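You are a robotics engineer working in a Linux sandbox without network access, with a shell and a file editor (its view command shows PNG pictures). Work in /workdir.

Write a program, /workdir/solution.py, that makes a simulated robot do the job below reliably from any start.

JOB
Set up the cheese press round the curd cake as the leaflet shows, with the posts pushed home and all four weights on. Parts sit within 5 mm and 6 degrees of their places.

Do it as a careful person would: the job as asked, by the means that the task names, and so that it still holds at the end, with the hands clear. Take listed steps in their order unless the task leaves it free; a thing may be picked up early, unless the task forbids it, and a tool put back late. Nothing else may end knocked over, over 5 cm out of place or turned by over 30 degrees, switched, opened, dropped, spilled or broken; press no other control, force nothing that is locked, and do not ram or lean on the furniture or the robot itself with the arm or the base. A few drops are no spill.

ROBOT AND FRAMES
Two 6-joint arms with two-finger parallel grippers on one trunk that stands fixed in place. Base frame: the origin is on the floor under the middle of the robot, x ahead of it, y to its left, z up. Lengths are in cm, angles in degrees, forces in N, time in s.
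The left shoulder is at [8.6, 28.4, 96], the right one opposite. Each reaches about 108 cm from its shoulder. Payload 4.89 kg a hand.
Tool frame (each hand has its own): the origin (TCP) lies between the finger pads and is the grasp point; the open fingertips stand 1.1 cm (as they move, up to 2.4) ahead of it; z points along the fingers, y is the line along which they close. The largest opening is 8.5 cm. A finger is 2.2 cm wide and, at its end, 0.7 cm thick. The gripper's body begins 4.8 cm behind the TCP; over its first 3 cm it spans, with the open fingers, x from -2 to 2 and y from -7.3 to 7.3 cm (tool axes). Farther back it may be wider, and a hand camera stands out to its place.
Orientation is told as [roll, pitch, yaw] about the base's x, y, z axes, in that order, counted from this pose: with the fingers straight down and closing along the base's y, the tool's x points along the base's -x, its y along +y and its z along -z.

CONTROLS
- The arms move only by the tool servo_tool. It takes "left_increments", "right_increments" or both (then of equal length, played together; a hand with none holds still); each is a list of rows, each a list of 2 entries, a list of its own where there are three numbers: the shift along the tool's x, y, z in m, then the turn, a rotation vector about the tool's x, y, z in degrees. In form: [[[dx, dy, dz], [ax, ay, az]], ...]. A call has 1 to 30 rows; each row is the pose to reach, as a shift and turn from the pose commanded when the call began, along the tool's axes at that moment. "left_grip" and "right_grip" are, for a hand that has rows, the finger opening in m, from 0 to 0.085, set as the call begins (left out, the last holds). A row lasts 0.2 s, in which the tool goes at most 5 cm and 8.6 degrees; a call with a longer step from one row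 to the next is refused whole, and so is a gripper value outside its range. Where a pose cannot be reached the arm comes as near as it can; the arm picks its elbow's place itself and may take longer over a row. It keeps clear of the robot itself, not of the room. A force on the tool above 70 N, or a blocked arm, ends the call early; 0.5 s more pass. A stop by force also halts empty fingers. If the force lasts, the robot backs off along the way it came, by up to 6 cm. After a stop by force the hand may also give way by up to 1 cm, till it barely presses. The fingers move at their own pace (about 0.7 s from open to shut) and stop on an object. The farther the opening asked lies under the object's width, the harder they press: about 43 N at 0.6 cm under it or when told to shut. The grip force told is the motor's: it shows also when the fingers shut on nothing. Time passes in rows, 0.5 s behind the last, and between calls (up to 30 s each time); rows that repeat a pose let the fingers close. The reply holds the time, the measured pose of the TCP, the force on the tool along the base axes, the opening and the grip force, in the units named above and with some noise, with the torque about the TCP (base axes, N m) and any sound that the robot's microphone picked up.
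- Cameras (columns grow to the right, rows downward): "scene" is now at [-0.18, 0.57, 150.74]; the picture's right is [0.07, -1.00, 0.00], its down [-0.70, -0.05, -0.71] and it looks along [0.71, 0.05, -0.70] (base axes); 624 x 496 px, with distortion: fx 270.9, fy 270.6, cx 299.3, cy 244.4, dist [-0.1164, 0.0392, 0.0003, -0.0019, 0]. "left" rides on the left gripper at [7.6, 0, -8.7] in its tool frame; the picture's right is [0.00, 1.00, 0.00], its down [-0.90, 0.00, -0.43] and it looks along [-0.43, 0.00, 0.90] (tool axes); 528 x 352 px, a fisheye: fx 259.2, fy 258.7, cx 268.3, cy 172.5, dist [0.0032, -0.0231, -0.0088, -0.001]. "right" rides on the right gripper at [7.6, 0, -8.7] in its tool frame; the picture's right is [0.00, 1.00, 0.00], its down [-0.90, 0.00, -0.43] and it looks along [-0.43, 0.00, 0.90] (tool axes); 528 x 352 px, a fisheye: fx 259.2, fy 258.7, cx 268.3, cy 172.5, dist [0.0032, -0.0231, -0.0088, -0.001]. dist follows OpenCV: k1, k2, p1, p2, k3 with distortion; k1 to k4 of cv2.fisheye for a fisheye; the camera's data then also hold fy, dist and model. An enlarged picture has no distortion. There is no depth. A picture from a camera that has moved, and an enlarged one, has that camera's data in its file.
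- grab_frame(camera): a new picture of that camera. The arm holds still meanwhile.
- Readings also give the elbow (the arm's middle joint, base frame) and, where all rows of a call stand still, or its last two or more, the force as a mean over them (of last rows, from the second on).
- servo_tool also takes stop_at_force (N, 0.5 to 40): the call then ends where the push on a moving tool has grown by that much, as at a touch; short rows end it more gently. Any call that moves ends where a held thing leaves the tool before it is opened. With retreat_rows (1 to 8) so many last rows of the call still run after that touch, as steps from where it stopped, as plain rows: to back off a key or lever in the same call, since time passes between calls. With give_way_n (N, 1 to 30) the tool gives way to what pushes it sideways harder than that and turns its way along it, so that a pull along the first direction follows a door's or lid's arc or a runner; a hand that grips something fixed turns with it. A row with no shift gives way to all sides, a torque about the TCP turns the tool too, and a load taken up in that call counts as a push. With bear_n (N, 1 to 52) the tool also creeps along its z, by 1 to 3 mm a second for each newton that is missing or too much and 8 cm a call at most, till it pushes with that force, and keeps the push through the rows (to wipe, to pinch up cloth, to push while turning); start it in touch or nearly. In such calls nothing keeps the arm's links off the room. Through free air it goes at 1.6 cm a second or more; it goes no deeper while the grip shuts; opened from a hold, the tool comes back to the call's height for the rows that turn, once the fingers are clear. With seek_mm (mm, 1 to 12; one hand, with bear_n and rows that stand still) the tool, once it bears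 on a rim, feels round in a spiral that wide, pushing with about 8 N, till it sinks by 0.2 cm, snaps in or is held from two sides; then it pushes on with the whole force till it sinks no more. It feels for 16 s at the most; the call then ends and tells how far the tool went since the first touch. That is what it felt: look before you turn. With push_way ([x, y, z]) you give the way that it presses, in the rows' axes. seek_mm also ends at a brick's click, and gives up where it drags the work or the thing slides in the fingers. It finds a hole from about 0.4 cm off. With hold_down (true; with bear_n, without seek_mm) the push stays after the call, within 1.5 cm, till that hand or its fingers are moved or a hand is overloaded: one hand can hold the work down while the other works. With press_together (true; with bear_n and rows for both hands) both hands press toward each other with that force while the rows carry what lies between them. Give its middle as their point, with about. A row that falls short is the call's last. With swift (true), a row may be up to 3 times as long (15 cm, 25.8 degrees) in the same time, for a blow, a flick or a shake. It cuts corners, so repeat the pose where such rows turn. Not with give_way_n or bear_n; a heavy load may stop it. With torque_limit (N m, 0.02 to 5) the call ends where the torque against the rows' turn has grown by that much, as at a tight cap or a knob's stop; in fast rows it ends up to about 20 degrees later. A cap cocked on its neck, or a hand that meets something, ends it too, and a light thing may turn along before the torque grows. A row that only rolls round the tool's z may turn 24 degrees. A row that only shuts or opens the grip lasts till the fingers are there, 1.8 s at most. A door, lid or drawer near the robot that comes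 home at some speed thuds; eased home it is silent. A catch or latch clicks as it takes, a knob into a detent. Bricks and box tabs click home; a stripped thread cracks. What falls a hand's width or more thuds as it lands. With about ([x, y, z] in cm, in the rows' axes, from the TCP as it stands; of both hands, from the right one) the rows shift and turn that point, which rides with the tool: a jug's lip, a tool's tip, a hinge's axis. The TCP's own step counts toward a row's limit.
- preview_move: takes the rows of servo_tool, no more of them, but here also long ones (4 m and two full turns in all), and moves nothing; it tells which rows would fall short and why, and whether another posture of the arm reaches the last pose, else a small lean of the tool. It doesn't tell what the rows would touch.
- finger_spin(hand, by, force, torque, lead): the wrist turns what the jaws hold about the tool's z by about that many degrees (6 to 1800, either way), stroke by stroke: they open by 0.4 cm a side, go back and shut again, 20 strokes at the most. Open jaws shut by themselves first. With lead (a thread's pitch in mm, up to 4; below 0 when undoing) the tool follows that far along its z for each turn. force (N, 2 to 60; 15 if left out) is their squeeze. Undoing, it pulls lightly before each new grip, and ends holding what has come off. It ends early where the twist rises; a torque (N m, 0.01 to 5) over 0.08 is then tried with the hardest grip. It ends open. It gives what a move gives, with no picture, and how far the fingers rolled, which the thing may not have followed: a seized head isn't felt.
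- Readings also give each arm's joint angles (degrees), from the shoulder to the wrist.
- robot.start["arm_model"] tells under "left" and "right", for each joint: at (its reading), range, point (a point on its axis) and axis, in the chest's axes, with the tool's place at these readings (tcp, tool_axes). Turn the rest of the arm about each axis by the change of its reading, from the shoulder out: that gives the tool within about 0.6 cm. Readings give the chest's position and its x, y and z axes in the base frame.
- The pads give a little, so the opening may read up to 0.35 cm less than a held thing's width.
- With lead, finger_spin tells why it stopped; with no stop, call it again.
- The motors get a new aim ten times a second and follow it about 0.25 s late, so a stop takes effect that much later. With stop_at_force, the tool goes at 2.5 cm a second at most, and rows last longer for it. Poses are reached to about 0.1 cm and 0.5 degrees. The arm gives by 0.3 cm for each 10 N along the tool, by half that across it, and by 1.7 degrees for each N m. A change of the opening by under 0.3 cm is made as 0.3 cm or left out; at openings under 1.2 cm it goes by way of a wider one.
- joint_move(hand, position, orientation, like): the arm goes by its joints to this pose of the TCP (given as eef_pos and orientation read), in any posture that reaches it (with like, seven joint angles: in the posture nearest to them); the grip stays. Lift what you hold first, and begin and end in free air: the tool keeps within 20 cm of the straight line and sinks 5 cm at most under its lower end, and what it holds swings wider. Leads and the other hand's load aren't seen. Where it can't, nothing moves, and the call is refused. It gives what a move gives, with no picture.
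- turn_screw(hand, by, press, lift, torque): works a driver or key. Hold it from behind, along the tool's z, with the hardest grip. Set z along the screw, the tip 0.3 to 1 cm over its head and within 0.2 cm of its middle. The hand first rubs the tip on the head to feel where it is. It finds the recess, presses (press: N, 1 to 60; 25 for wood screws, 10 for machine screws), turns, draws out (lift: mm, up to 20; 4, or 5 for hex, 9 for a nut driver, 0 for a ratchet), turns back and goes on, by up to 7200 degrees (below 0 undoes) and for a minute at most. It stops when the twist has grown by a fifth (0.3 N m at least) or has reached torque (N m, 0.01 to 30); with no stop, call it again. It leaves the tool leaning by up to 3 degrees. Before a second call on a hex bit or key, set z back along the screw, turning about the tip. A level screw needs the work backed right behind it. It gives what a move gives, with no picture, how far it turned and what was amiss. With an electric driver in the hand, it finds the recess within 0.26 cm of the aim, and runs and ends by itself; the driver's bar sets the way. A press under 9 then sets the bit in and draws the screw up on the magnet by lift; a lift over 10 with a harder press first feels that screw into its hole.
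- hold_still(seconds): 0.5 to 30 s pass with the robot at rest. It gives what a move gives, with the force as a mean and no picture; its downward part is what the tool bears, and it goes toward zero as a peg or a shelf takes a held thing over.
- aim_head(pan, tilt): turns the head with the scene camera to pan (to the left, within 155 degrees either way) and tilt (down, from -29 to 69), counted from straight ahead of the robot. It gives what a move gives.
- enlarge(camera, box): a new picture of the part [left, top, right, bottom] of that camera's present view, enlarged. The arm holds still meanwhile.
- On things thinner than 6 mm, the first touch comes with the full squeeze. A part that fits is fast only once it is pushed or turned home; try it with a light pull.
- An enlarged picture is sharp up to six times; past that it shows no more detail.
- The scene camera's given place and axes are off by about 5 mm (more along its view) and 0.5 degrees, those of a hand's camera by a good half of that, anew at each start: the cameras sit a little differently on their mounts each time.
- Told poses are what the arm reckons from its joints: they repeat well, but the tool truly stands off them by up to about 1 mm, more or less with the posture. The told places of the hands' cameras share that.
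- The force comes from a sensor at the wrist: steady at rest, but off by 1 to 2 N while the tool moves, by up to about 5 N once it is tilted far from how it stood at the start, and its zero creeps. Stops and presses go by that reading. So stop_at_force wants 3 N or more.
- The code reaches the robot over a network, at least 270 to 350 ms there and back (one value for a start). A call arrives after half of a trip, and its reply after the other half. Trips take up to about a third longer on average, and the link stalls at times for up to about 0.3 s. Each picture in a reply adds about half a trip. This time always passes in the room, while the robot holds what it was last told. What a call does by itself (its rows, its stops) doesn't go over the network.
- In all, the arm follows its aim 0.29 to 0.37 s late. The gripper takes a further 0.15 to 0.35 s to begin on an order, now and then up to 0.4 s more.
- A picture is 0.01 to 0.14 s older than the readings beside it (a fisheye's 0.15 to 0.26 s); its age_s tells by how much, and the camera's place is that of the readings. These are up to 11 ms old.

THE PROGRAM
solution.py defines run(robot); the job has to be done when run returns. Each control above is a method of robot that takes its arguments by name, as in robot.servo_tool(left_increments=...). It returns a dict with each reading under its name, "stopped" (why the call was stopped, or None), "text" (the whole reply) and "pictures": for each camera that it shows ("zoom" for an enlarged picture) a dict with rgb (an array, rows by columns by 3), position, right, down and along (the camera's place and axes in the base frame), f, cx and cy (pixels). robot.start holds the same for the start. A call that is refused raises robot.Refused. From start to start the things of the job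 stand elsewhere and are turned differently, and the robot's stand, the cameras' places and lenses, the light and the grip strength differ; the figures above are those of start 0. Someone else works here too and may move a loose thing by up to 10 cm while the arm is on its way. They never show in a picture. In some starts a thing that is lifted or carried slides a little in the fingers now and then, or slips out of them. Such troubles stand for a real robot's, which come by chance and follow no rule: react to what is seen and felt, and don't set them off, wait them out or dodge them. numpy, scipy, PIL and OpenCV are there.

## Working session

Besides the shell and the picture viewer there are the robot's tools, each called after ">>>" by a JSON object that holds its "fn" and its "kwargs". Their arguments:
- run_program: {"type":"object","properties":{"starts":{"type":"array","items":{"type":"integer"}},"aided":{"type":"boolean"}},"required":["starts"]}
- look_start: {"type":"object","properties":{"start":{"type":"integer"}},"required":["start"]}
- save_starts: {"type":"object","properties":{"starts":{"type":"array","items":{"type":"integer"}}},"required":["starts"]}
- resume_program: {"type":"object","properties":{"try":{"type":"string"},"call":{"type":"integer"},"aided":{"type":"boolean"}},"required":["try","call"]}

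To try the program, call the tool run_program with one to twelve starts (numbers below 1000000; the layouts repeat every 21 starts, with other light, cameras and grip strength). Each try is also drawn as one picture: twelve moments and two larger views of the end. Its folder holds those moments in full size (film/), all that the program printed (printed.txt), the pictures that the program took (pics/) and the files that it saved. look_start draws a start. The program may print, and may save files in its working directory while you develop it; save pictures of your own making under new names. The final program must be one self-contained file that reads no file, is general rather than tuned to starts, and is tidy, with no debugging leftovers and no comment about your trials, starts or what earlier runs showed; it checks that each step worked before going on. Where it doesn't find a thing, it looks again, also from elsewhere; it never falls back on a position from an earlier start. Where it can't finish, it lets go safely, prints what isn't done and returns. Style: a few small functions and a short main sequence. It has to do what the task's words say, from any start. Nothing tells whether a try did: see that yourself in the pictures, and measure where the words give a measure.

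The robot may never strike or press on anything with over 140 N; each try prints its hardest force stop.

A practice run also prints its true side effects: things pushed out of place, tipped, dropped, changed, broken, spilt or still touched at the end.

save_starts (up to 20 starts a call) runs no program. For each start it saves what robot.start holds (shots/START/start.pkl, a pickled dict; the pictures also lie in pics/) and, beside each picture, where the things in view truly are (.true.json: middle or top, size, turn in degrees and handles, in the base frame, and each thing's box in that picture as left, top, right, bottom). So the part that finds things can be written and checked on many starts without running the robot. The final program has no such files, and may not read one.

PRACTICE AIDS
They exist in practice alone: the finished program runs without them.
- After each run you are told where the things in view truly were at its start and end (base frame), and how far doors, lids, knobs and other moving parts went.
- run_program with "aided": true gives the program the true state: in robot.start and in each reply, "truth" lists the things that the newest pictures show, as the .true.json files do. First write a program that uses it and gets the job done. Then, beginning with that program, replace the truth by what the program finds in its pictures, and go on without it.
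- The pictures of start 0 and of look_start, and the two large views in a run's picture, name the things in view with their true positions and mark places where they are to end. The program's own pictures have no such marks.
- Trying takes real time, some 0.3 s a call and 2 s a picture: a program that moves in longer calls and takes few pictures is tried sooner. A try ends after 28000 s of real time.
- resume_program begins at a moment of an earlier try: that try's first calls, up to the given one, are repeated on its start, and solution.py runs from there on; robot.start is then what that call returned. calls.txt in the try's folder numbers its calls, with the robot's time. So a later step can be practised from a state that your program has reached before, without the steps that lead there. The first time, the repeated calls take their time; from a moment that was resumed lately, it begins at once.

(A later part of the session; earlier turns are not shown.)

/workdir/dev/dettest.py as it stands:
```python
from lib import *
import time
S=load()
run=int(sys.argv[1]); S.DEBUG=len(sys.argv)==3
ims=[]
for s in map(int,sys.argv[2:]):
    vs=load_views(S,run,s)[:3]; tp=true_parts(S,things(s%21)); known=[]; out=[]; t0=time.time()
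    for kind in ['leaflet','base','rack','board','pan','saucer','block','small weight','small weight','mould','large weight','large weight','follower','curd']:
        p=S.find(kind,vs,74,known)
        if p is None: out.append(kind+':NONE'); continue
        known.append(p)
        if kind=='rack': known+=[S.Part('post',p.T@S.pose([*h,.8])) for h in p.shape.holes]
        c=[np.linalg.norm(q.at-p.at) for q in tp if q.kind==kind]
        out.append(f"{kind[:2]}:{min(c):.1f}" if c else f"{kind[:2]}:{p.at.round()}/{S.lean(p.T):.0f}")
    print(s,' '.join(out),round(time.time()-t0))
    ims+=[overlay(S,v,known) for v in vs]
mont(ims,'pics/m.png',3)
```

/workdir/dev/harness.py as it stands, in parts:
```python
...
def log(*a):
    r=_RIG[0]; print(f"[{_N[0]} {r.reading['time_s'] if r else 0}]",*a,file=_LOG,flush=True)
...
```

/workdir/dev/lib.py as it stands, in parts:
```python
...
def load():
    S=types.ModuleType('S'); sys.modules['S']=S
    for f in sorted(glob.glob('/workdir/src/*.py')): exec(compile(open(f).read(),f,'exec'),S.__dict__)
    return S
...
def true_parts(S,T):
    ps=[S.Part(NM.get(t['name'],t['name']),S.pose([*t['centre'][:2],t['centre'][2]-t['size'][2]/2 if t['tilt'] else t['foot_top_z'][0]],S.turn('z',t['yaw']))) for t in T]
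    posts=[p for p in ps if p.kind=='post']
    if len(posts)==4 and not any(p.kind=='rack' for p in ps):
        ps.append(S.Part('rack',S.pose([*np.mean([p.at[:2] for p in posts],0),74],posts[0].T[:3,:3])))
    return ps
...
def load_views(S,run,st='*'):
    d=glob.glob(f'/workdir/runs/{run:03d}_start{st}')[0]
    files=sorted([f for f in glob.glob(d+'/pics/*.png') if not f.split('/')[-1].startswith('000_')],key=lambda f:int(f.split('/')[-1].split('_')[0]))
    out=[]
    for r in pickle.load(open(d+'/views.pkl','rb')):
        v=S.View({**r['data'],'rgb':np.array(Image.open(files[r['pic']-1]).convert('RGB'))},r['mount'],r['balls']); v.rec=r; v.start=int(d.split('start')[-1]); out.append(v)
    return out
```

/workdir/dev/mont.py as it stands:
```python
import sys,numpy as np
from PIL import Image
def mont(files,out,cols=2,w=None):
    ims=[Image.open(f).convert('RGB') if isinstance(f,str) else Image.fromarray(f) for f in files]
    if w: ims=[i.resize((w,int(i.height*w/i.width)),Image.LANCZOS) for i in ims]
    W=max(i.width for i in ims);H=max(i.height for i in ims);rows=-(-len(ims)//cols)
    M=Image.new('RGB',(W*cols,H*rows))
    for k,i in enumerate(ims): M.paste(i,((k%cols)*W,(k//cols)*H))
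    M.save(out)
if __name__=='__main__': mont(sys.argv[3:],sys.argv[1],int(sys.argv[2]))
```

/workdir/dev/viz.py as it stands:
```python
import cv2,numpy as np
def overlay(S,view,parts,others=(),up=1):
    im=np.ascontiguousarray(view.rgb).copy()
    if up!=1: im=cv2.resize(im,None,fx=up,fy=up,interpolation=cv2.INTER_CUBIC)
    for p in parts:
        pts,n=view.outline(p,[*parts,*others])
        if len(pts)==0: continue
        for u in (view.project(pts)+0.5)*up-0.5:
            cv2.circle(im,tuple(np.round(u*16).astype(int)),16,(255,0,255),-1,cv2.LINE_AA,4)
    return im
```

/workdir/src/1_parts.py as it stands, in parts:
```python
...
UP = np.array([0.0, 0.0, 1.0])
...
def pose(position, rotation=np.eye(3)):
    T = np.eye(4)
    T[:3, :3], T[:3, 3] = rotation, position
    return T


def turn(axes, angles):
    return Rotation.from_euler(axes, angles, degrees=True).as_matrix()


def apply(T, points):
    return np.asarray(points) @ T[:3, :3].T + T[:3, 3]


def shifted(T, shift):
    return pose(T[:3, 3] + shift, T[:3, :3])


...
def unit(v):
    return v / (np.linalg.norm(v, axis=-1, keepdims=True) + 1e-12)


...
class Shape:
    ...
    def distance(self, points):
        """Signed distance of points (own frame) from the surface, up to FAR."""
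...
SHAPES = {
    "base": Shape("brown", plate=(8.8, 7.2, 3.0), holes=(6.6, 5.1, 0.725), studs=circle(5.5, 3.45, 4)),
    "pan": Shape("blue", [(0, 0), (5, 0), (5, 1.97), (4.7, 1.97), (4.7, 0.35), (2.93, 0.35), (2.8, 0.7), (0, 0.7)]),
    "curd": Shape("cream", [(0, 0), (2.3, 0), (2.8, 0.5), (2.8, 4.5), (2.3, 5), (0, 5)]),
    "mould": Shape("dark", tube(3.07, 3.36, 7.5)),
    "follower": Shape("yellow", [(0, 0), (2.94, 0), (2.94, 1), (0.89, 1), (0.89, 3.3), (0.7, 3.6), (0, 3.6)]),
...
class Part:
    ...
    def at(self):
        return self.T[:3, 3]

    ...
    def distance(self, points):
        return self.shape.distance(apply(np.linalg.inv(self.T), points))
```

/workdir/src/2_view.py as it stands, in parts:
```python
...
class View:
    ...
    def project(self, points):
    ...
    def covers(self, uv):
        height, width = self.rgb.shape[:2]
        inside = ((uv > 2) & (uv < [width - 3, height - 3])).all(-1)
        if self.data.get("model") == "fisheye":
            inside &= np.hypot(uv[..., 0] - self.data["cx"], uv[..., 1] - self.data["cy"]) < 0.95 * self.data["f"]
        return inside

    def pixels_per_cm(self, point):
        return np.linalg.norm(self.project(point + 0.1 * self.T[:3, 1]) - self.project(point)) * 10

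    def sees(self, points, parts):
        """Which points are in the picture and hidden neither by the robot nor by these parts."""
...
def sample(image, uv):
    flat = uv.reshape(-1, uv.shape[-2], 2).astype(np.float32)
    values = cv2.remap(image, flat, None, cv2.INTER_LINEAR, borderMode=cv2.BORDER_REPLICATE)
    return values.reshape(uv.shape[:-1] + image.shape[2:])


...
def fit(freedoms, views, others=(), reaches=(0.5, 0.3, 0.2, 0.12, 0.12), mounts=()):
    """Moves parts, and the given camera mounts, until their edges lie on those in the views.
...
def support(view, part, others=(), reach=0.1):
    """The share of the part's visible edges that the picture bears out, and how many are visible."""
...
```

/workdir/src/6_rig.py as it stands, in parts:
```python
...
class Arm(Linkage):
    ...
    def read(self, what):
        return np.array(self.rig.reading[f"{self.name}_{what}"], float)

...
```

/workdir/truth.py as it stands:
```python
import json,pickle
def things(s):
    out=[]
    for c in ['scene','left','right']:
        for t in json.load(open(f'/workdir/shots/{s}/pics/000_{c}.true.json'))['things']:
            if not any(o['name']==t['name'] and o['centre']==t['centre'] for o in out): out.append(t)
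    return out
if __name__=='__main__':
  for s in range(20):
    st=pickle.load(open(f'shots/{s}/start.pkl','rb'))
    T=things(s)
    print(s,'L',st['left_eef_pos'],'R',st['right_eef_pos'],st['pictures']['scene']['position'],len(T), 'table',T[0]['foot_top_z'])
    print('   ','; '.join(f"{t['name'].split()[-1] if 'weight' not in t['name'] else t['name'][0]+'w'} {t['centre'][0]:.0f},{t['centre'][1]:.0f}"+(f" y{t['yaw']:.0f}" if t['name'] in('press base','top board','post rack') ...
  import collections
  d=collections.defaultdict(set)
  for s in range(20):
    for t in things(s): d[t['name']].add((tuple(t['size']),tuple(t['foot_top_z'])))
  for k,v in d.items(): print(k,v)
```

View /workdir/pics/m.png

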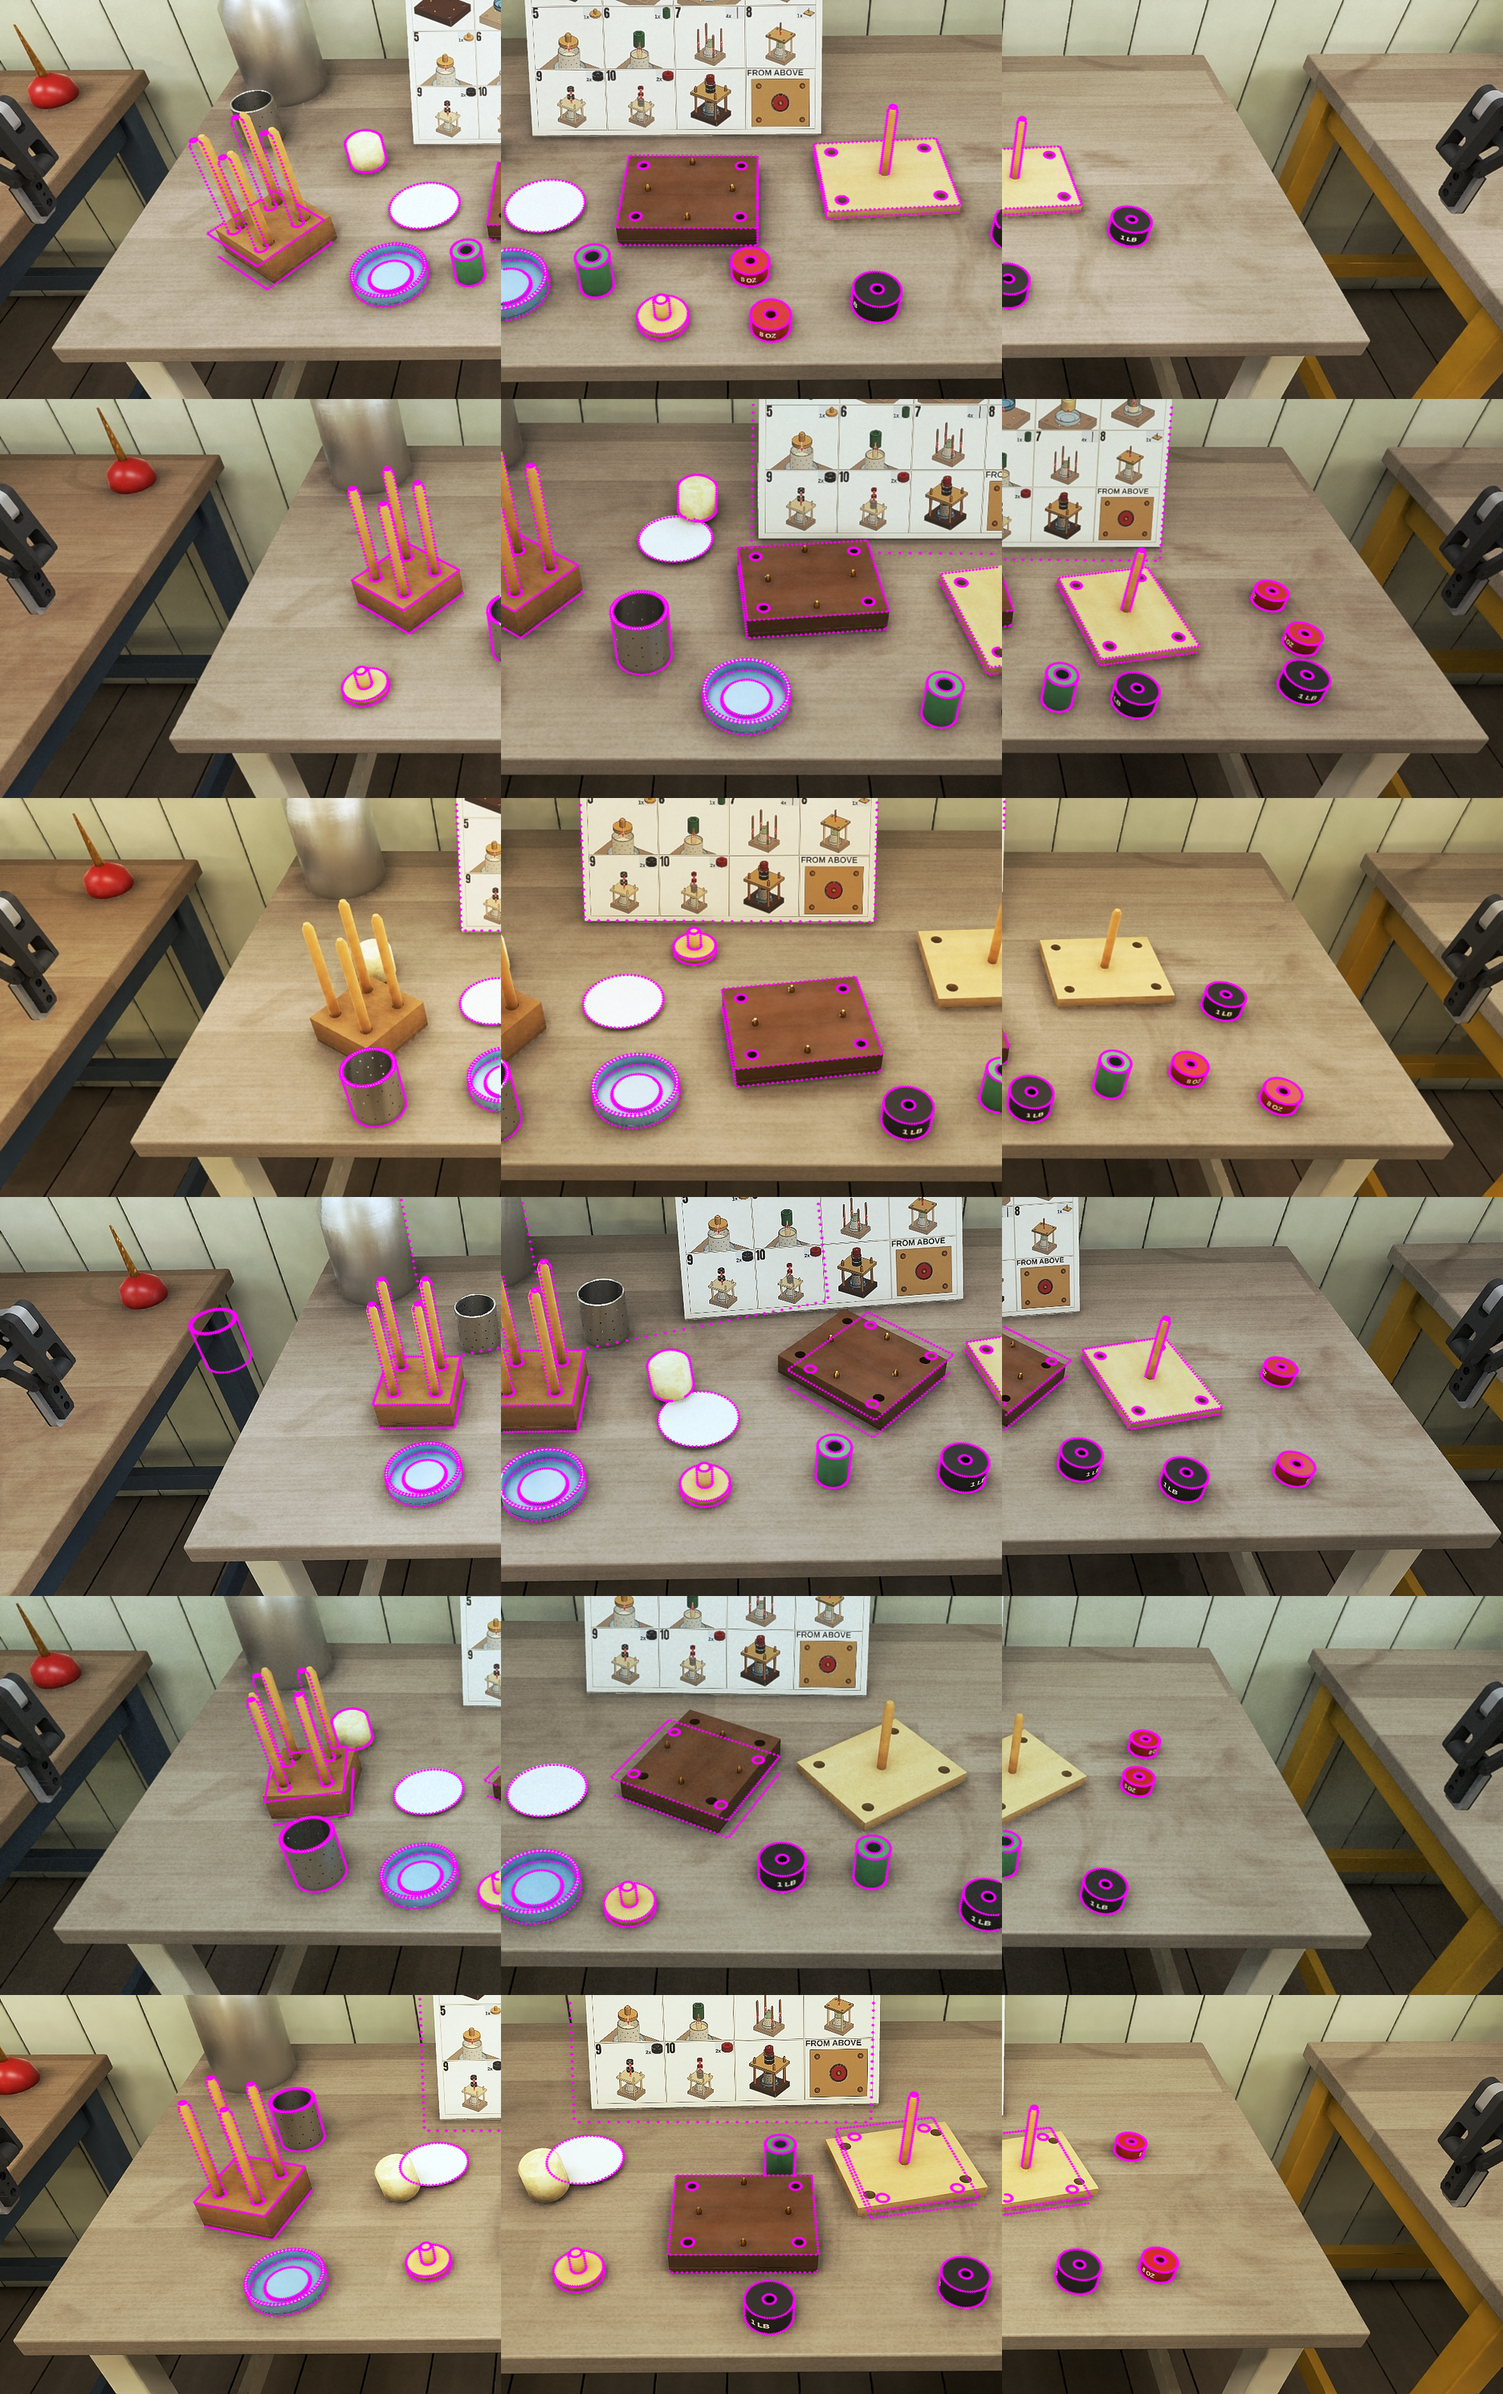

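```bash
cd /workdir && cat > src/3_find.py <<'EOF'
# ---------------------------------------------------------------- finding things

# Bounds of log red/green, log green/blue and log brightness, against the table top's.
COLOURS = {"brown": ((0.15, 0.0, -1.3), (0.55, 0.35, -0.2)), "orange": ((0.08, 0.15, -0.8), (0.5, 0.6, 0.3)),
           "yellow": ((-0.16, 0.06, -0.2), (0.2, 0.55, 0.7)), "cream": ((-0.22, -0.12, 0.05), (0.05, 0.35, 0.9)),
           "white": ((-0.32, -0.32, 0.0), (-0.06, -0.04, 1.0)), "blue": ((-0.8, -0.6, -0.6), (-0.15, -0.17, 0.6)),
           "green": ((-1.0, -0.02, -1.2), (-0.28, 0.55, 0.3)), "red": ((0.3, -0.45, -1.3), (2.2, 0.12, 0.2)),
           "dark": ((-0.22, -0.32, -2.5), (0.14, 0.15, -0.38))}
WORK_AREA = np.array([[58, -66], [114, 66]])


def grid(area, step, height):
    x, y = np.meshgrid(*(np.arange(low, high, step) for low, high in np.transpose(area)))
    return np.c_[x.ravel(), y.ravel(), np.full(x.size, height)]


def colour_match(view, colour, table, known):
    """1 where the picture has this colour, else 0; 0.3 where a known thing shows."""
    image = np.log(cv2.GaussianBlur(view.rgb, (0, 0), 0.8) + 8.0) @ [[1, 0, 1 / 3], [-1, 1, 1 / 3], [0, -1, 1 / 3]]
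    spots = grid(WORK_AREA + [[4, 8], [-10, -8]], 2.0, table)
    image -= np.median(sample(image, view.project(spots[view.sees(spots, ())])), axis=0)
    match = cv2.inRange(image, *COLOURS[colour]).astype(np.float32) / 255
    for part in known:
        outline = view.project(apply(part.T, part.shape.skin()))
        if view.covers(outline).any():
            cv2.fillConvexPoly(match, cv2.convexHull(np.clip(outline, -3000, 3000).astype(np.int32)), 0.3)
    return match


def resting_poses(kind):
    """How a thing may stand on the table, at the origin."""
    if kind == "leaflet":
        return [pose(13 * UP, turn("yz", [-58, yaw])) for yaw in range(-20, 21, 2)]
    return [pose([0, 0, 0], turn("z", yaw)) for yaw in (range(0, 180, 4) if SHAPES[kind].plate else [0])]


def colour_fill(view, match, shape, T, shifts):
    """How much more of the colour lies within the outline than round it, for each shift of the pose."""
    skin = shape.skin()
    spokes = skin - skin.mean(0)
    inner, outer = (sample(match, view.project(shifts[:, None] + apply(T, points))).mean(1)
                    for points in (skin - 0.2 * spokes, skin + unit(spokes) * (1 + shape.extent / 8)))
    return inner - 0.5 * outer


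def colour_guesses(view, match, kind, table):
    """The few spots of the table on which the thing's colour suggests that it stands."""
    shape, rests = SHAPES[kind], resting_poses(kind)
    spots = grid(WORK_AREA + [[0, 0], [12 * (kind == "leaflet"), 0]], 0.6 + shape.extent / 15, table)
    spots = spots[view.covers(view.project(spots + apply(rests[0], shape.height / 2 * UP)))]
    scores = np.max([colour_fill(view, match, shape, T, spots) for T in rests[::8]], axis=0) if len(spots) else [0]
    guesses = []
    while len(guesses) < 4 and max(scores) > max(0.18, 0.5 * guesses[0][0] if guesses else 0):
        guesses.append((scores.max(), spots[scores.argmax()]))
        scores[np.linalg.norm(spots - guesses[-1][1], axis=1) < 1 + shape.extent] = 0
    return [spot for _, spot in guesses]


def snap(view, kind, poses, known, span):
    """Of these poses, each shifted along the table by up to span, the one with the most edges in the picture."""
    scale = view.pixels_per_cm(poses[0][:3, 3])
    blur, step = max(0.8, 0.06 * scale), 0.25 + span / 40
    image = cv2.GaussianBlur(np.log(view.rgb.astype(np.float32) + 25), (0, 0), blur)
    down, right = np.gradient(image * blur, axis=(0, 1))
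    slopes = [np.linalg.norm(np.cos(a) * right + np.sin(a) * down, axis=2) for a in np.arange(8) * np.pi / 8]
    square = np.ones((2 * int(step * scale / 2) + 1,) * 2, np.uint8)
    edges = np.array([cv2.dilate(s / (s + 0.06), square) - across / (across + 0.06)
                      for s, across in zip(slopes, slopes[4:] + slopes[:4])])
    shifts, best = grid([[-span, -span], [span, span]], step, 0), (-np.inf, poses[0])
    for T in poses:
        points, normals = view.outline(Part(kind, T), known)
        points, normals = points[::len(points) // 90 + 1], normals[::len(points) // 90 + 1]
        uv = view.project(shifts[:, None] + points)
        inside = view.covers(uv)
        col, row = np.moveaxis(np.round(uv * inside[..., None]).astype(int), -1, 0)
        way = np.round(np.arctan2(normals[:, 1], normals[:, 0]) * 8 / np.pi).astype(int) % 8
        scores = (edges[way, row, col] * inside).sum(1) / (len(points) + 10)
        best = max(best, (scores.max(), shifted(T, shifts[scores.argmax()])), key=lambda pair: pair[0])
    return best[1]


def evidence(part, views, known, reach=0.15):
    """The share of the part's edges that the views bear out; less where little of it shows."""
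    shares, counts = np.transpose([support(view, part, known, reach) for view in views])
    return shares @ counts / (counts.sum() + 15)


def find(kind, views, table, known):
    """The thing of this kind, other than the known ones, that the views bear out best, or None."""
    best, found = 0.0, None
    shape, loose = SHAPES[kind], 5 * (kind in ("curd", "leaflet"))
    for view in views:
        match = colour_match(view, shape.colour, table, known)
        for spot in colour_guesses(view, match, kind, table):
            part = Part(kind, snap(view, kind, [shifted(T, spot) for T in resting_poses(kind)], known, 2 + shape.extent / 6))
            fit({part: (loose, 3, 0.5, 0.2 + loose / 20)}, views, known, (0.6, 0.4, 0.3, 0.2))
            share, fill = evidence(part, views, known), colour_fill(view, match, shape, part.T, np.zeros((1, 3)))[0]
            if DEBUG: print('     ',kind,views.index(view),spot,part.at,round(share,2),round(fill,2))
            if share > 0.5 and fill > 0.1 and share + 0.3 * fill > best:
                best, found = share + 0.3 * fill, part
    return found

DEBUG=False
EOF
python3 dev/dettest.py 6 0 6 8 14 15 17;  python3 dev/dettest.py 6 14
```

```text
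0 le:[112.  11.  87.]/58 ba:0.6 ra:0.5 bo:0.7 pa:0.5 sa:[86. 27. 74.]/0 bl:0.5 sm:0.4 sm:0.4 mould:NONE la:0.5 la:0.6 fo:0.4 cu:0.6 31
6 le:[108. -22.  87.]/61 ba:1.1 ra:1.2 bo:1.2 pa:0.9 sa:[99. 11. 74.]/0 bl:1.1 sm:1.1 sm:1.3 mo:1.3 la:1.0 la:1.1 fo:1.2 cu:2.2 30
8 le:[113.   4.  87.]/60 ba:0.2 ra:0.1 bo:0.4 pa:0.1 sa:[86. 17. 74.]/0 bl:0.2 sm:0.3 sm:0.3 mo:0.2 la:0.2 la:0.2 fo:0.2 curd:NONE 25
14 le:[116. -10.  87.]/63 ba:0.9 ra:1.1 bo:1.4 pa:1.1 sa:0.9 bl:0.8 sm:1.7 sm:1.8 mo:0.9 la:1.1 la:1.3 fo:0.9 cu:1.0 34
15 le:[119.   4.  87.]/59 ba:1.6 ra:2.1 bo:1.5 pa:1.4 sa:[88. 27. 74.]/0 bl:1.4 sm:1.6 sm:1.5 mo:1.9 la:1.2 la:1.4 fo:1.6 cu:3.0 25
17 le:[116.   3.  87.]/60 ba:1.0 ra:0.9 bo:1.3 pa:0.7 sa:[94. 23. 74.]/0 bl:1.3 sm:1.2 sm:1.6 mo:1.3 la:1.1 la:0.9 fo:1.1 curd:NONE 28
      leaflet 0 [124.06  47.24  74.  ] [123.26  48.36  87.06] 0.44 0.12
      leaflet 1 [114.62  -9.38  74.  ] [115.78 -10.    87.18] 0.79 0.6
      leaflet 2 [112.26 -18.82  74.  ] [117.2  -19.74  86.92] 0.42 0.33
      base 0 [83.8 27.7 74. ] [86.26 26.97 73.89] 0.52 0.14
      base 1 [ 90.59 -14.4   74.  ] [ 92.16 -14.67  73.91] 0.96 0.69
      base 1 [85.16 29.06 74.  ] [84.68 30.77 74.  ] 0.56 0.33
      base 2 [ 91.95 -17.11  74.  ] [ 92.13 -14.67  73.93] 0.96 0.62
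      rack 0 [87.08 27.96 74.  ] [86.49 28.07 73.7 ] 0.91 0.7
      rack 0 [96.03 31.31 74.  ] [92.9  28.09 73.97] 0.57 0.49
      rack 0 [104.98  34.67  74.  ] [105.1   31.65  74.05] 0.47 0.27
      rack 1 [85.96 26.84 74.  ] [86.46 28.07 73.73] 0.9 0.65
      rack 1 [93.79 31.31 74.  ] [91.22 28.22 74.02] 0.62 0.54
      rack 1 [107.22  34.67  74.  ] [106.15  34.81  73.97] 0.54 0.33
      rack 2 [ 89.32 -17.9   74.  ] [ 89.38 -17.76  73.95] 0.58 0.19
      rack 2 [113.93 -26.85  74.  ] [113.8  -26.37  73.83] 0.56 0.18
      board 0 [113.68  56.22  74.  ] [110.61  55.69  73.98] 0.4 0.09
      board 0 [89.23 29.06 74.  ] [89.09 26.98 73.94] 0.58 0.18
      board 0 [101.46  34.49  74.  ] [101.5   35.49  73.93] 0.42 0.17
      board 1 [ 96.02 -33.41  74.  ] [ 99.39 -30.65  74.  ] 0.41 0.1
      board 1 [87.88 29.06 74.  ] [86.39 30.02 74.02] 0.6 0.18
      board 1 [ 90.59 -17.11  74.  ] [ 90.9  -16.66  74.05] 0.71 0.22
      board 1 [112.32   3.26  74.  ] [113.06   3.78  73.86] 0.61 0.2
      board 2 [ 90.59 -38.84  74.  ] [ 90.52 -38.9   74.19] 0.75 0.7
      pan 0 [71.07 24.53 74.  ] [71.17 25.05 73.5 ] 0.95 0.87
      pan 1 [70.13 24.53 74.  ] [71.17 25.05 73.5 ] 0.95 0.84
      pan 2 [ 86.93 -42.67  74.  ] [ 85.4  -42.34  74.03] 0.36 0.19
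      pan 2 [ 92.53 -21.2   74.  ] [ 91.42 -20.97  73.96] 0.57 0.2
      pan 2 [ 94.4 -35.2  74. ] [ 93.31 -35.25  73.96] 0.42 0.2
      pan 2 [ 87.87 -36.13  74.  ] [ 85.05 -37.14  73.98] 0.37 0.21
      saucer 0 [71.25 25.83 74.  ] [71.72 25.26 73.92] 0.64 0.3
      saucer 0 [85.45 28.67 74.  ] [85.14 27.35 74.01] 0.69 0.22
      saucer 0 [93.03 28.67 74.  ] [90.48 29.02 74.  ] 0.0 0.18
      saucer 0 [98.71 32.45 74.  ] [98.29 32.13 73.96] 0.53 0.18
      saucer 1 [82.61  6.89 74.  ] [82.52  7.03 73.97] 0.76 0.99
      saucer 2 [113.85 -28.13  74.  ] [113.79 -27.3   73.94] 0.54 0.33
      saucer 2 [112.91 -21.51  74.  ] [114.79 -23.46  74.07] 0.42 0.14
      saucer 2 [ 87.35 -43.28  74.  ] [ 88.02 -42.29  74.  ] 0.0 0.21
      saucer 2 [ 93.03 -21.51  74.  ] [ 92.89 -21.01  73.97] 0.71 0.22
      block 0 [104.89  30.71  74.  ] [103.5   33.24  74.03] 0.61 -0.01
      block 0 [99.76 29.25 74.  ] [97.97 31.51 74.  ] 0.41 -0.01
      block 0 [98.3  35.11 74.  ] [100.31  33.3   74.04] 0.5 0.01
      block 0 [68.26 27.05 74.  ] [70.25 25.55 73.99] 0.62 0.17
      block 1 [72.65 -9.58 74.  ] [73.03 -9.55 73.94] 0.9 0.86
      block 1 [ 75.58 -10.32  74.  ] [73.1  -9.56 73.88] 0.91 0.86
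      block 2 [ 90.24 -22.77  74.  ] [ 88.69 -23.66  73.92] 0.47 0.16
      block 2 [112.95 -30.1   74.  ] [115.6  -27.79  74.07] 0.38 0.15
      block 2 [ 83.64 -43.29  74.  ] [ 81.18 -43.55  73.98] 0.36 0.13
      block 2 [ 92.44 -32.3   74.  ] [ 91.65 -29.71  73.96] 0.45 0.09
      small weight 0 [106.92  38.62  74.  ] [108.01  36.06  73.96] 0.5 0.03
      small weight 0 [106.92  31.09  74.  ] [107.8   28.52  74.03] 0.54 0.02
      small weight 0 [100.9   36.36  74.  ] [103.06  34.44  74.02] 0.55 0.03
      small weight 0 [101.65  29.59  74.  ] [103.76  27.53  73.98] 0.45 0.01
      small weight 1 [74.56 -9.55 74.  ] [ 75.7  -10.08  73.95] 0.53 0.24
      small weight 1 [106.92  31.09  74.  ] [107.8   28.52  74.03] 0.54 0.02
      small weight 1 [ 91.87 -23.85  74.  ] [ 92.25 -23.68  73.93] 0.69 0.21
      small weight 1 [82.09  4.   74.  ] [82.23  4.28 74.01] 0.24 0.21
      small weight 2 [ 72.3  -53.96  74.  ] [ 71.69 -53.97  73.94] 0.9 0.81
      small weight 2 [ 92.62 -59.98  74.  ] [ 92.22 -59.49  74.02] 0.9 0.75
      small weight 0 [106.92  38.62  74.  ] [108.01  36.06  73.96] 0.5 0.03
      small weight 0 [106.92  31.09  74.  ] [107.8   28.52  74.03] 0.54 0.02
      small weight 0 [100.9   36.36  74.  ] [103.06  34.44  74.02] 0.55 0.03
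      small weight 0 [101.65  29.59  74.  ] [103.76  27.53  73.98] 0.45 0.01
      small weight 1 [74.56 -9.55 74.  ] [ 75.7  -10.08  73.95] 0.53 0.24
      small weight 1 [106.92  31.09  74.  ] [107.8   28.52  74.03] 0.54 0.02
      small weight 1 [ 91.87 -23.85  74.  ] [ 92.25 -23.68  73.93] 0.69 0.21
      small weight 1 [82.09  4.   74.  ] [82.23  4.28 74.01] 0.24 0.21
      small weight 2 [ 92.62 -59.98  74.  ] [ 92.22 -59.49  74.02] 0.9 0.75
      mould 0 [100.02  21.34  74.  ] [101.41  21.29  73.62] 0.93 0.67
      mould 0 [99.2  60.07 74.  ] [98.07 62.04 73.97] 0.45 0.54
      mould 0 [90.14 55.95 74.  ] [87.63 56.14 74.05] 0.44 0.51
      mould 0 [94.26 57.6  74.  ] [93.98 59.53 73.94] 0.38 0.56
      mould 1 [100.02  20.52  74.  ] [101.15  21.18  73.76] 0.86 0.72
      mould 1 [104.14  22.17  74.  ] [101.55  21.32  73.55] 0.92 0.71
      mould 1 [ 72.01 -24.8   74.  ] [ 74.01 -24.91  73.96] 0.33 0.36
      mould 1 [95.08 20.52 74.  ] [95.11 19.93 74.  ] 0.49 0.56
      mould 2 [ 72.01 -24.8   74.  ] [ 73.45 -25.88  73.99] 0.41 0.39
      mould 2 [ 67.06 -37.16  74.  ] [ 64.15 -36.18  73.98] 0.38 0.36
      mould 2 [ 67.89 -23.15  74.  ] [ 67.48 -23.59  74.04] 0.4 0.43
      mould 2 [ 58.   -56.11  74.  ] [ 56.42 -57.57  73.99] 0.33 0.2
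      large weight 0 [109.88  65.26  74.  ] [107.97  67.31  73.96] 0.47 0.46
      large weight 0 [87.08 55.04 74.  ] [86.08 55.76 74.04] 0.28 0.53
      large weight 0 [113.81  36.18  74.  ] [111.41  35.33  73.95] 0.51 0.56
      large weight 0 [105.95  63.69  74.  ] [105.51  65.82  74.  ] 0.49 0.58
      large weight 1 [ 73.72 -25.13  74.  ] [ 73.12 -25.21  73.94] 0.94 0.85
      large weight 1 [113.81  36.18  74.  ] [114.51  36.17  73.87] 0.4 0.7
      large weight 1 [ 58.   -25.91  74.  ] [ 55.55 -23.6   74.  ] 0.33 0.57
      large weight 1 [ 69.79 -24.34  74.  ] [ 70.73 -24.4   73.98] 0.55 0.6
      large weight 2 [ 73.72 -25.13  74.  ] [ 73.12 -25.21  73.94] 0.94 0.85
      large weight 2 [ 68.22 -37.7   74.  ] [ 69.42 -38.33  74.01] 0.9 0.82
      large weight 2 [ 58.   -56.57  74.  ] [ 56.63 -54.97  73.95] 0.45 0.68
      large weight 2 [ 58.   -65.21  74.  ] [ 56.31 -66.25  74.03] 0.28 0.62
      large weight 0 [109.88  65.26  74.  ] [107.97  67.31  73.96] 0.47 0.46
      large weight 0 [87.08 55.04 74.  ] [86.08 55.76 74.04] 0.28 0.53
      large weight 0 [113.81  36.18  74.  ] [111.41  35.33  73.95] 0.51 0.56
      large weight 0 [105.95  63.69  74.  ] [105.51  65.82  74.  ] 0.49 0.58
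      large weight 1 [113.81  36.18  74.  ] [114.51  36.17  73.87] 0.4 0.7
      large weight 1 [ 58.   -25.91  74.  ] [ 55.55 -23.6   74.  ] 0.33 0.57
      large weight 1 [105.95   9.46  74.  ] [107.89   6.82  74.02] 0.52 0.11
      large weight 1 [ 58.   -21.98  74.  ] [ 58.88 -23.23  73.99] 0.22 0.31
      large weight 2 [ 68.22 -37.7   74.  ] [ 69.42 -38.33  74.01] 0.9 0.82
      large weight 2 [ 58.   -56.57  74.  ] [ 56.63 -54.97  73.95] 0.45 0.68
      large weight 2 [ 58.   -65.21  74.  ] [ 56.31 -66.25  74.03] 0.28 0.62
      large weight 2 [ 71.36 -40.06  74.  ] [ 69.43 -38.33  74.01] 0.9 0.82
      follower 0 [112.92  55.79  74.  ] [113.68  53.27  73.96] 0.28 0.51
      follower 0 [104.96  30.32  74.  ] [106.41  28.41  73.99] 0.34 0.08
      follower 0 [101.78  36.68  74.  ] [103.34  35.06  74.03] 0.52 0.02
      follower 0 [112.13  51.81  74.  ] [114.11  49.97  74.  ] 0.51 0.03
      follower 1 [69.94  5.64 74.  ] [70.95  5.7  74.  ] 0.86 0.62
      follower 1 [85.86 10.42 74.  ] [88.14 10.66 74.06] 0.4 0.26
      follower 2 [ 69.14 -38.14  74.  ] [ 68.76 -37.93  73.95] 0.67 0.25
      follower 2 [100.19 -44.51  74.  ] [102.27 -43.7   73.95] 0.33 0.07
      follower 2 [ 72.33 -24.61  74.  ] [ 72.56 -25.    73.79] 0.75 0.26
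      follower 2 [ 85.06 -43.71  74.  ] [ 82.94 -44.25  73.94] 0.63 0.17
      curd 0 [61.93 31.55 74.  ] [61.37 31.32 74.05] 0.2 0.68
      curd 0 [61.93 16.6  74.  ] [61.8  17.2  74.02] 0.26 0.59
      curd 0 [66.65 47.28 74.  ] [66.37 47.13 74.1 ] 0.24 0.59
      curd 0 [74.52 47.28 74.  ] [72.08 47.24 73.99] 0.16 0.57
      curd 1 [89.47 11.09 74.  ] [88.56 10.68 74.3 ] 0.85 0.81
      curd 1 [ 62.72 -18.01  74.  ] [ 62.4  -18.73  74.02] 0.21 0.65
      curd 1 [ 71.37 -16.44  74.  ] [ 73.43 -14.08  74.17] 0.33 0.28
      curd 1 [80.81 -1.49 74.  ] [82.92 -0.9  73.93] 0.29 0.6
      curd 2 [ 72.95 -45.55  74.  ] [ 74.6  -43.94  74.08] 0.33 0.26
      curd 2 [ 61.15 -14.87  74.  ] [ 62.56 -17.11  73.86] 0.16 0.53
      curd 2 [ 62.72 -46.33  74.  ] [ 63.17 -47.85  74.14] 0.3 0.41
      curd 2 [ 61.15 -21.95  74.  ] [ 62.65 -23.05  74.  ] 0.27 0.39
14 le:[116. -10.  87.]/63 ba:0.9 ra:1.1 bo:1.4 pa:1.1 sa:0.9 bl:0.8 sm:1.7 sm:1.8 mo:0.9 la:1.1 la:1.3 fo:0.9 cu:1.0 34
```

```bash
cd /workdir && python3 - <<'EOF'
p='/workdir/src/3_find.py'; s=open(p).read()
s=s.replace("else 0; 0.3 where a known thing shows.","else 0; a little where a known thing shows.").replace(".astype(np.int32)), 0.3)",".astype(np.int32)), 0.15)")
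s=s.replace("if share > 0.5 and fill > 0.1 and share + 0.3 * fill > best:\n                best, found = share + 0.3 * fill, part",
"if share > 0.55 and fill > 0.2 and share + 0.3 * fill > best and not overlaps(part, known):\n                best, found = share + 0.3 * fill, part")
s=s.replace('''def find(kind''','''def overlaps(part, others):
    return any(other.distance(apply(part.T, part.shape.skin())).min() < -0.5 for other in others)


def find(kind''')
open(p,'w').write(s)
EOF
cat > dev/dettest.py <<'EOF'
from lib import *
import time
S=load()
run=int(sys.argv[1]); S.DEBUG=False
ims=[]
INV=['leaflet','base','rack','board','pan','block','small weight','small weight','mould','large weight','large weight','follower','curd','saucer']
for s in map(int,sys.argv[2:]):
    vs=load_views(S,run,s); tp=true_parts(S,things(s%21)); known=[]; t0=time.time()
    M={c:np.zeros(6) for c in('scene','left','right')}
    for v in vs: v.mount=M[v.rec['camera']]
    def stock(views):
        for k,kind in enumerate(INV):
            if sum(p.kind==kind for p in known)>=INV[:k+1].count(kind): continue
            p=S.find(kind,views,74,known)
            if p is None: print('   none',kind); continue
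            known.append(p)
            if kind=='rack': known.extend(S.Part('post',p.T@S.pose([*h,.8])) for h in p.shape.holes)
    def report():
        out=[]
        for p in known:
            c=[q.at-p.at for q in tp if q.kind==p.kind]
            out.append((f"{p.kind[:2]}:{min(np.linalg.norm(x) for x in c):.2f}" if c else f"{p.kind[:2]}")+f"/{S.evidence(p,vs,known)*100:.0f}")
        print(s,' '.join(out),round(time.time()-t0))
    stock(vs[:3])
    firm=[p for p in known if p.kind not in('leaflet','post','curd','saucer')]
    S.fit({p:(0,2,2,.15) for p in firm},vs,known,(2,1.5,1,.6,.4,.3,.2,.15),list(M.values()))
    for p in known:
        if p not in firm: S.fit({p:(5,3,2,.5)},vs,known,(2,1.5,1,.6,.4,.3,.2,.15))
    report()
    known[:]=[p for p in known if S.evidence(p,vs,known)>.5]
    stock(vs)
    report()
    print('   z',np.array([p.at[2] for p in firm]),[np.r_[np.degrees(m[:3]),m[3:]] for m in M.values()])
    ims+=[overlay(S,v,known) for v in vs]
mont(ims[:9],'pics/m.png',3,600)
EOF
(python3 dev/dettest.py 6 14 15 17 > /tmp/a.txt &  python3 dev/dettest.py 6 0 6 8 > /tmp/b.txt; wait; cat /tmp/a.txt /tmp/b.txt)
```

```text
14 le/87 ba:0.13/99 ra:0.23/97 po:0.19/94 po:0.99/65 po:0.23/92 po:0.64/74 bo:0.25/92 pa:0.24/94 bl:0.25/97 sm:0.20/94 sm:0.15/92 mo:0.24/95 la:0.21/97 la:0.19/91 fo:0.08/88 cu:0.28/89 sa:0.18/96 31
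14 le/87 ba:0.13/99 ra:0.23/97 po:0.19/94 po:0.99/65 po:0.23/92 po:0.64/74 bo:0.25/92 pa:0.24/94 bl:0.25/97 sm:0.20/94 sm:0.15/92 mo:0.24/95 la:0.21/97 la:0.19/91 fo:0.08/88 cu:0.28/89 sa:0.18/96 32
   z [74.04 73.83 74.23 73.82 73.82 73.83 73.88 73.82 73.81 73.83 74.  ] [array([ 0.1 , -0.38,  0.96, -0.06,  0.14, -0.48]), array([-0.07, -0.05,  0.43, -0.24,  0.13, -0.05]), array([-0.29, -0.13,  0.03, -0.15, -0.07,  0.87])]
15 le/67 ba:0.35/98 ra:0.20/92 po:2.61/56 po:1.74/51 po:2.57/58 po:1.63/69 bo:0.54/93 pa:0.17/93 bl:0.14/97 sm:0.12/96 sm:0.09/93 mo:0.16/91 la:0.13/95 la:0.15/97 fo:0.33/88 cu:0.29/92 sa/96 30
15 le/67 ba:0.35/98 ra:0.20/92 po:2.61/56 po:1.74/51 po:2.57/58 po:1.63/69 bo:0.54/93 pa:0.17/93 bl:0.14/97 sm:0.12/96 sm:0.09/93 mo:0.16/91 la:0.13/95 la:0.15/97 fo:0.33/88 cu:0.29/92 sa/96 32
   z [74.35 74.13 74.54 74.15 74.14 74.1  74.08 74.13 74.12 74.15 74.32] [array([-0.44, -0.  , -0.47, -0.02,  0.17, -0.05]), array([ 0.05,  0.25,  0.13, -0.16,  0.35,  0.05]), array([-0.02,  0.38,  0.11,  0.24,  0.19, -0.1 ])]
17 le/74 ba:0.26/97 ra:0.13/96 po:1.80/69 po:0.14/90 po:0.19/88 po:0.85/82 bo:0.45/94 pa:0.12/90 bl:0.05/96 sm:0.10/95 sm:0.08/94 mo:0.09/88 la:0.04/97 la:0.09/96 fo:0.25/90 cu:0.48/91 sa/96 32
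17 le/74 ba:0.26/97 ra:0.13/96 po:1.80/69 po:0.14/90 po:0.19/88 po:0.85/82 bo:0.45/94 pa:0.12/90 bl:0.05/96 sm:0.10/95 sm:0.08/94 mo:0.09/88 la:0.04/97 la:0.09/96 fo:0.25/90 cu:0.48/91 sa/96 34
   z [74.23 74.08 74.44 74.05 74.02 74.01 73.99 74.   74.01 74.06 74.21] [array([-0.35,  0.08,  0.34,  0.16, -0.03, -0.11]), array([-0.09, -0.1 ,  0.1 ,  0.01, -0.02, -0.32]), array([-0.19, -0.15, -0.17,  0.32,  0.19, -0.25])]
   none mould
0 le/69 ba:0.12/99 ra:0.11/98 po:0.07/90 po:0.03/91 po:0.09/90 po:0.17/92 bo:0.21/95 pa:0.11/94 bl:0.13/98 sm:0.13/98 sm:0.11/95 la:0.18/97 la:0.18/97 fo:0.09/89 cu:0.04/92 sa/96 29
0 le/69 ba:0.12/99 ra:0.11/98 po:0.07/90 po:0.03/91 po:0.09/90 po:0.17/92 bo:0.21/95 pa:0.11/94 bl:0.13/98 sm:0.13/98 sm:0.11/95 la:0.18/97 la:0.18/97 fo:0.09/89 cu:0.04/92 sa/96 mo:0.21/91 40
   z [74.06 73.91 74.2  73.9  73.89 73.88 73.89 73.89 73.84 74.07] [array([-0.14,  0.07,  0.5 ,  0.34, -0.11, -0.02]), array([ 0.04,  0.18,  0.  ,  0.25, -0.23,  0.04]), array([-0.22, -0.23, -0.13, -0.03, -0.02, -0.43])]
6 le/86 ba:0.21/99 ra:0.06/96 po:2.05/77 po:0.09/95 po:0.11/93 po:1.57/54 bo:0.41/94 pa:0.12/93 bl:0.20/98 sm:0.13/93 sm:0.23/94 mo:0.12/95 la:0.15/96 la:0.22/94 fo:0.08/89 cu:0.36/89 sa/95 33
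6 le/86 ba:0.21/99 ra:0.06/96 po:2.05/77 po:0.09/95 po:0.11/93 po:1.57/54 bo:0.41/94 pa:0.12/93 bl:0.20/98 sm:0.13/93 sm:0.23/94 mo:0.12/95 la:0.15/96 la:0.22/94 fo:0.08/89 cu:0.36/89 sa/95 35
   z [74.2  73.98 74.4  73.97 73.97 74.02 74.02 73.92 73.99 74.   74.08] [array([-0.57,  0.21, -0.06,  0.05, -0.27, -0.07]), array([-0.26, -0.01, -0.52, -0.05, -0.12,  0.08]), array([ 0.04,  0.19, -0.12, -0.04,  0.28,  0.14])]
   none curd
8 le/75 ba:0.20/99 ra:0.09/98 po:0.15/92 po:0.12/92 po:0.05/90 po:0.14/90 bo:0.42/97 pa:0.09/94 bl:0.12/96 sm:0.15/93 sm:0.08/96 mo:0.15/94 la:0.07/97 la:0.10/96 fo:0.13/91 sa/96 28
8 le/75 ba:0.20/99 ra:0.09/98 po:0.15/92 po:0.12/92 po:0.05/90 po:0.14/90 bo:0.42/97 pa:0.09/94 bl:0.12/96 sm:0.15/93 sm:0.08/96 mo:0.15/94 la:0.07/97 la:0.10/96 fo:0.13/91 sa/96 cu:0.14/92 38
   z [74.19 73.96 74.42 73.97 74.02 74.02 74.03 73.93 73.99 74.04 74.1 ] [array([-0.22, -0.15, -0.28,  0.4 , -0.45,  0.2 ]), array([ 0.39, -0.12,  0.21, -0.17, -0.04, -0.72]), array([-0.17,  0.2 , -0.16, -0.2 , -0.41,  0.03])]
```

```bash
cd /workdir && cat > dev/x2.py <<'EOF'
from lib import *
S=load()
ims=[]
for s in (17,8):
    vs=load_views(S,6,s); tp=[p for p in true_parts(S,things(s))]
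    M={c:np.zeros(6) for c in('scene','left','right')}
    for v in vs: v.mount=M[v.rec['camera']]
    firm=[p for p in tp if p.kind not in('post','curd','saucer','base','board','follower')]
    S.fit({p:(0,2,.05,.001) for p in firm},vs,tp,(2,1.5,1,.6,.4,.3,.2,.15),list(M.values()))
    for kind,vi in (('base',1),('board',2),('follower',1)):
        p=[q for q in tp if q.kind==kind][0]
        for v in (vs[vi],max(vs[3:],key=lambda v:len(v.outline(p,tp)[0])*v.pixels_per_cm(p.at))):
            uv=v.project(S.apply(p.T,p.shape.skin())); a=(uv.min(0)-6).clip(0).astype(int); b=(uv.max(0)+6).astype(int)
            up=6
            im=overlay(S,v,[p],tp,up)[a[1]*up:b[1]*up,a[0]*up:b[0]*up]
            ims.append(im)
mont(ims[:6],'pics/m.png',2,900)
EOF
python3 dev/x2.py
```

```text
(no output)
```

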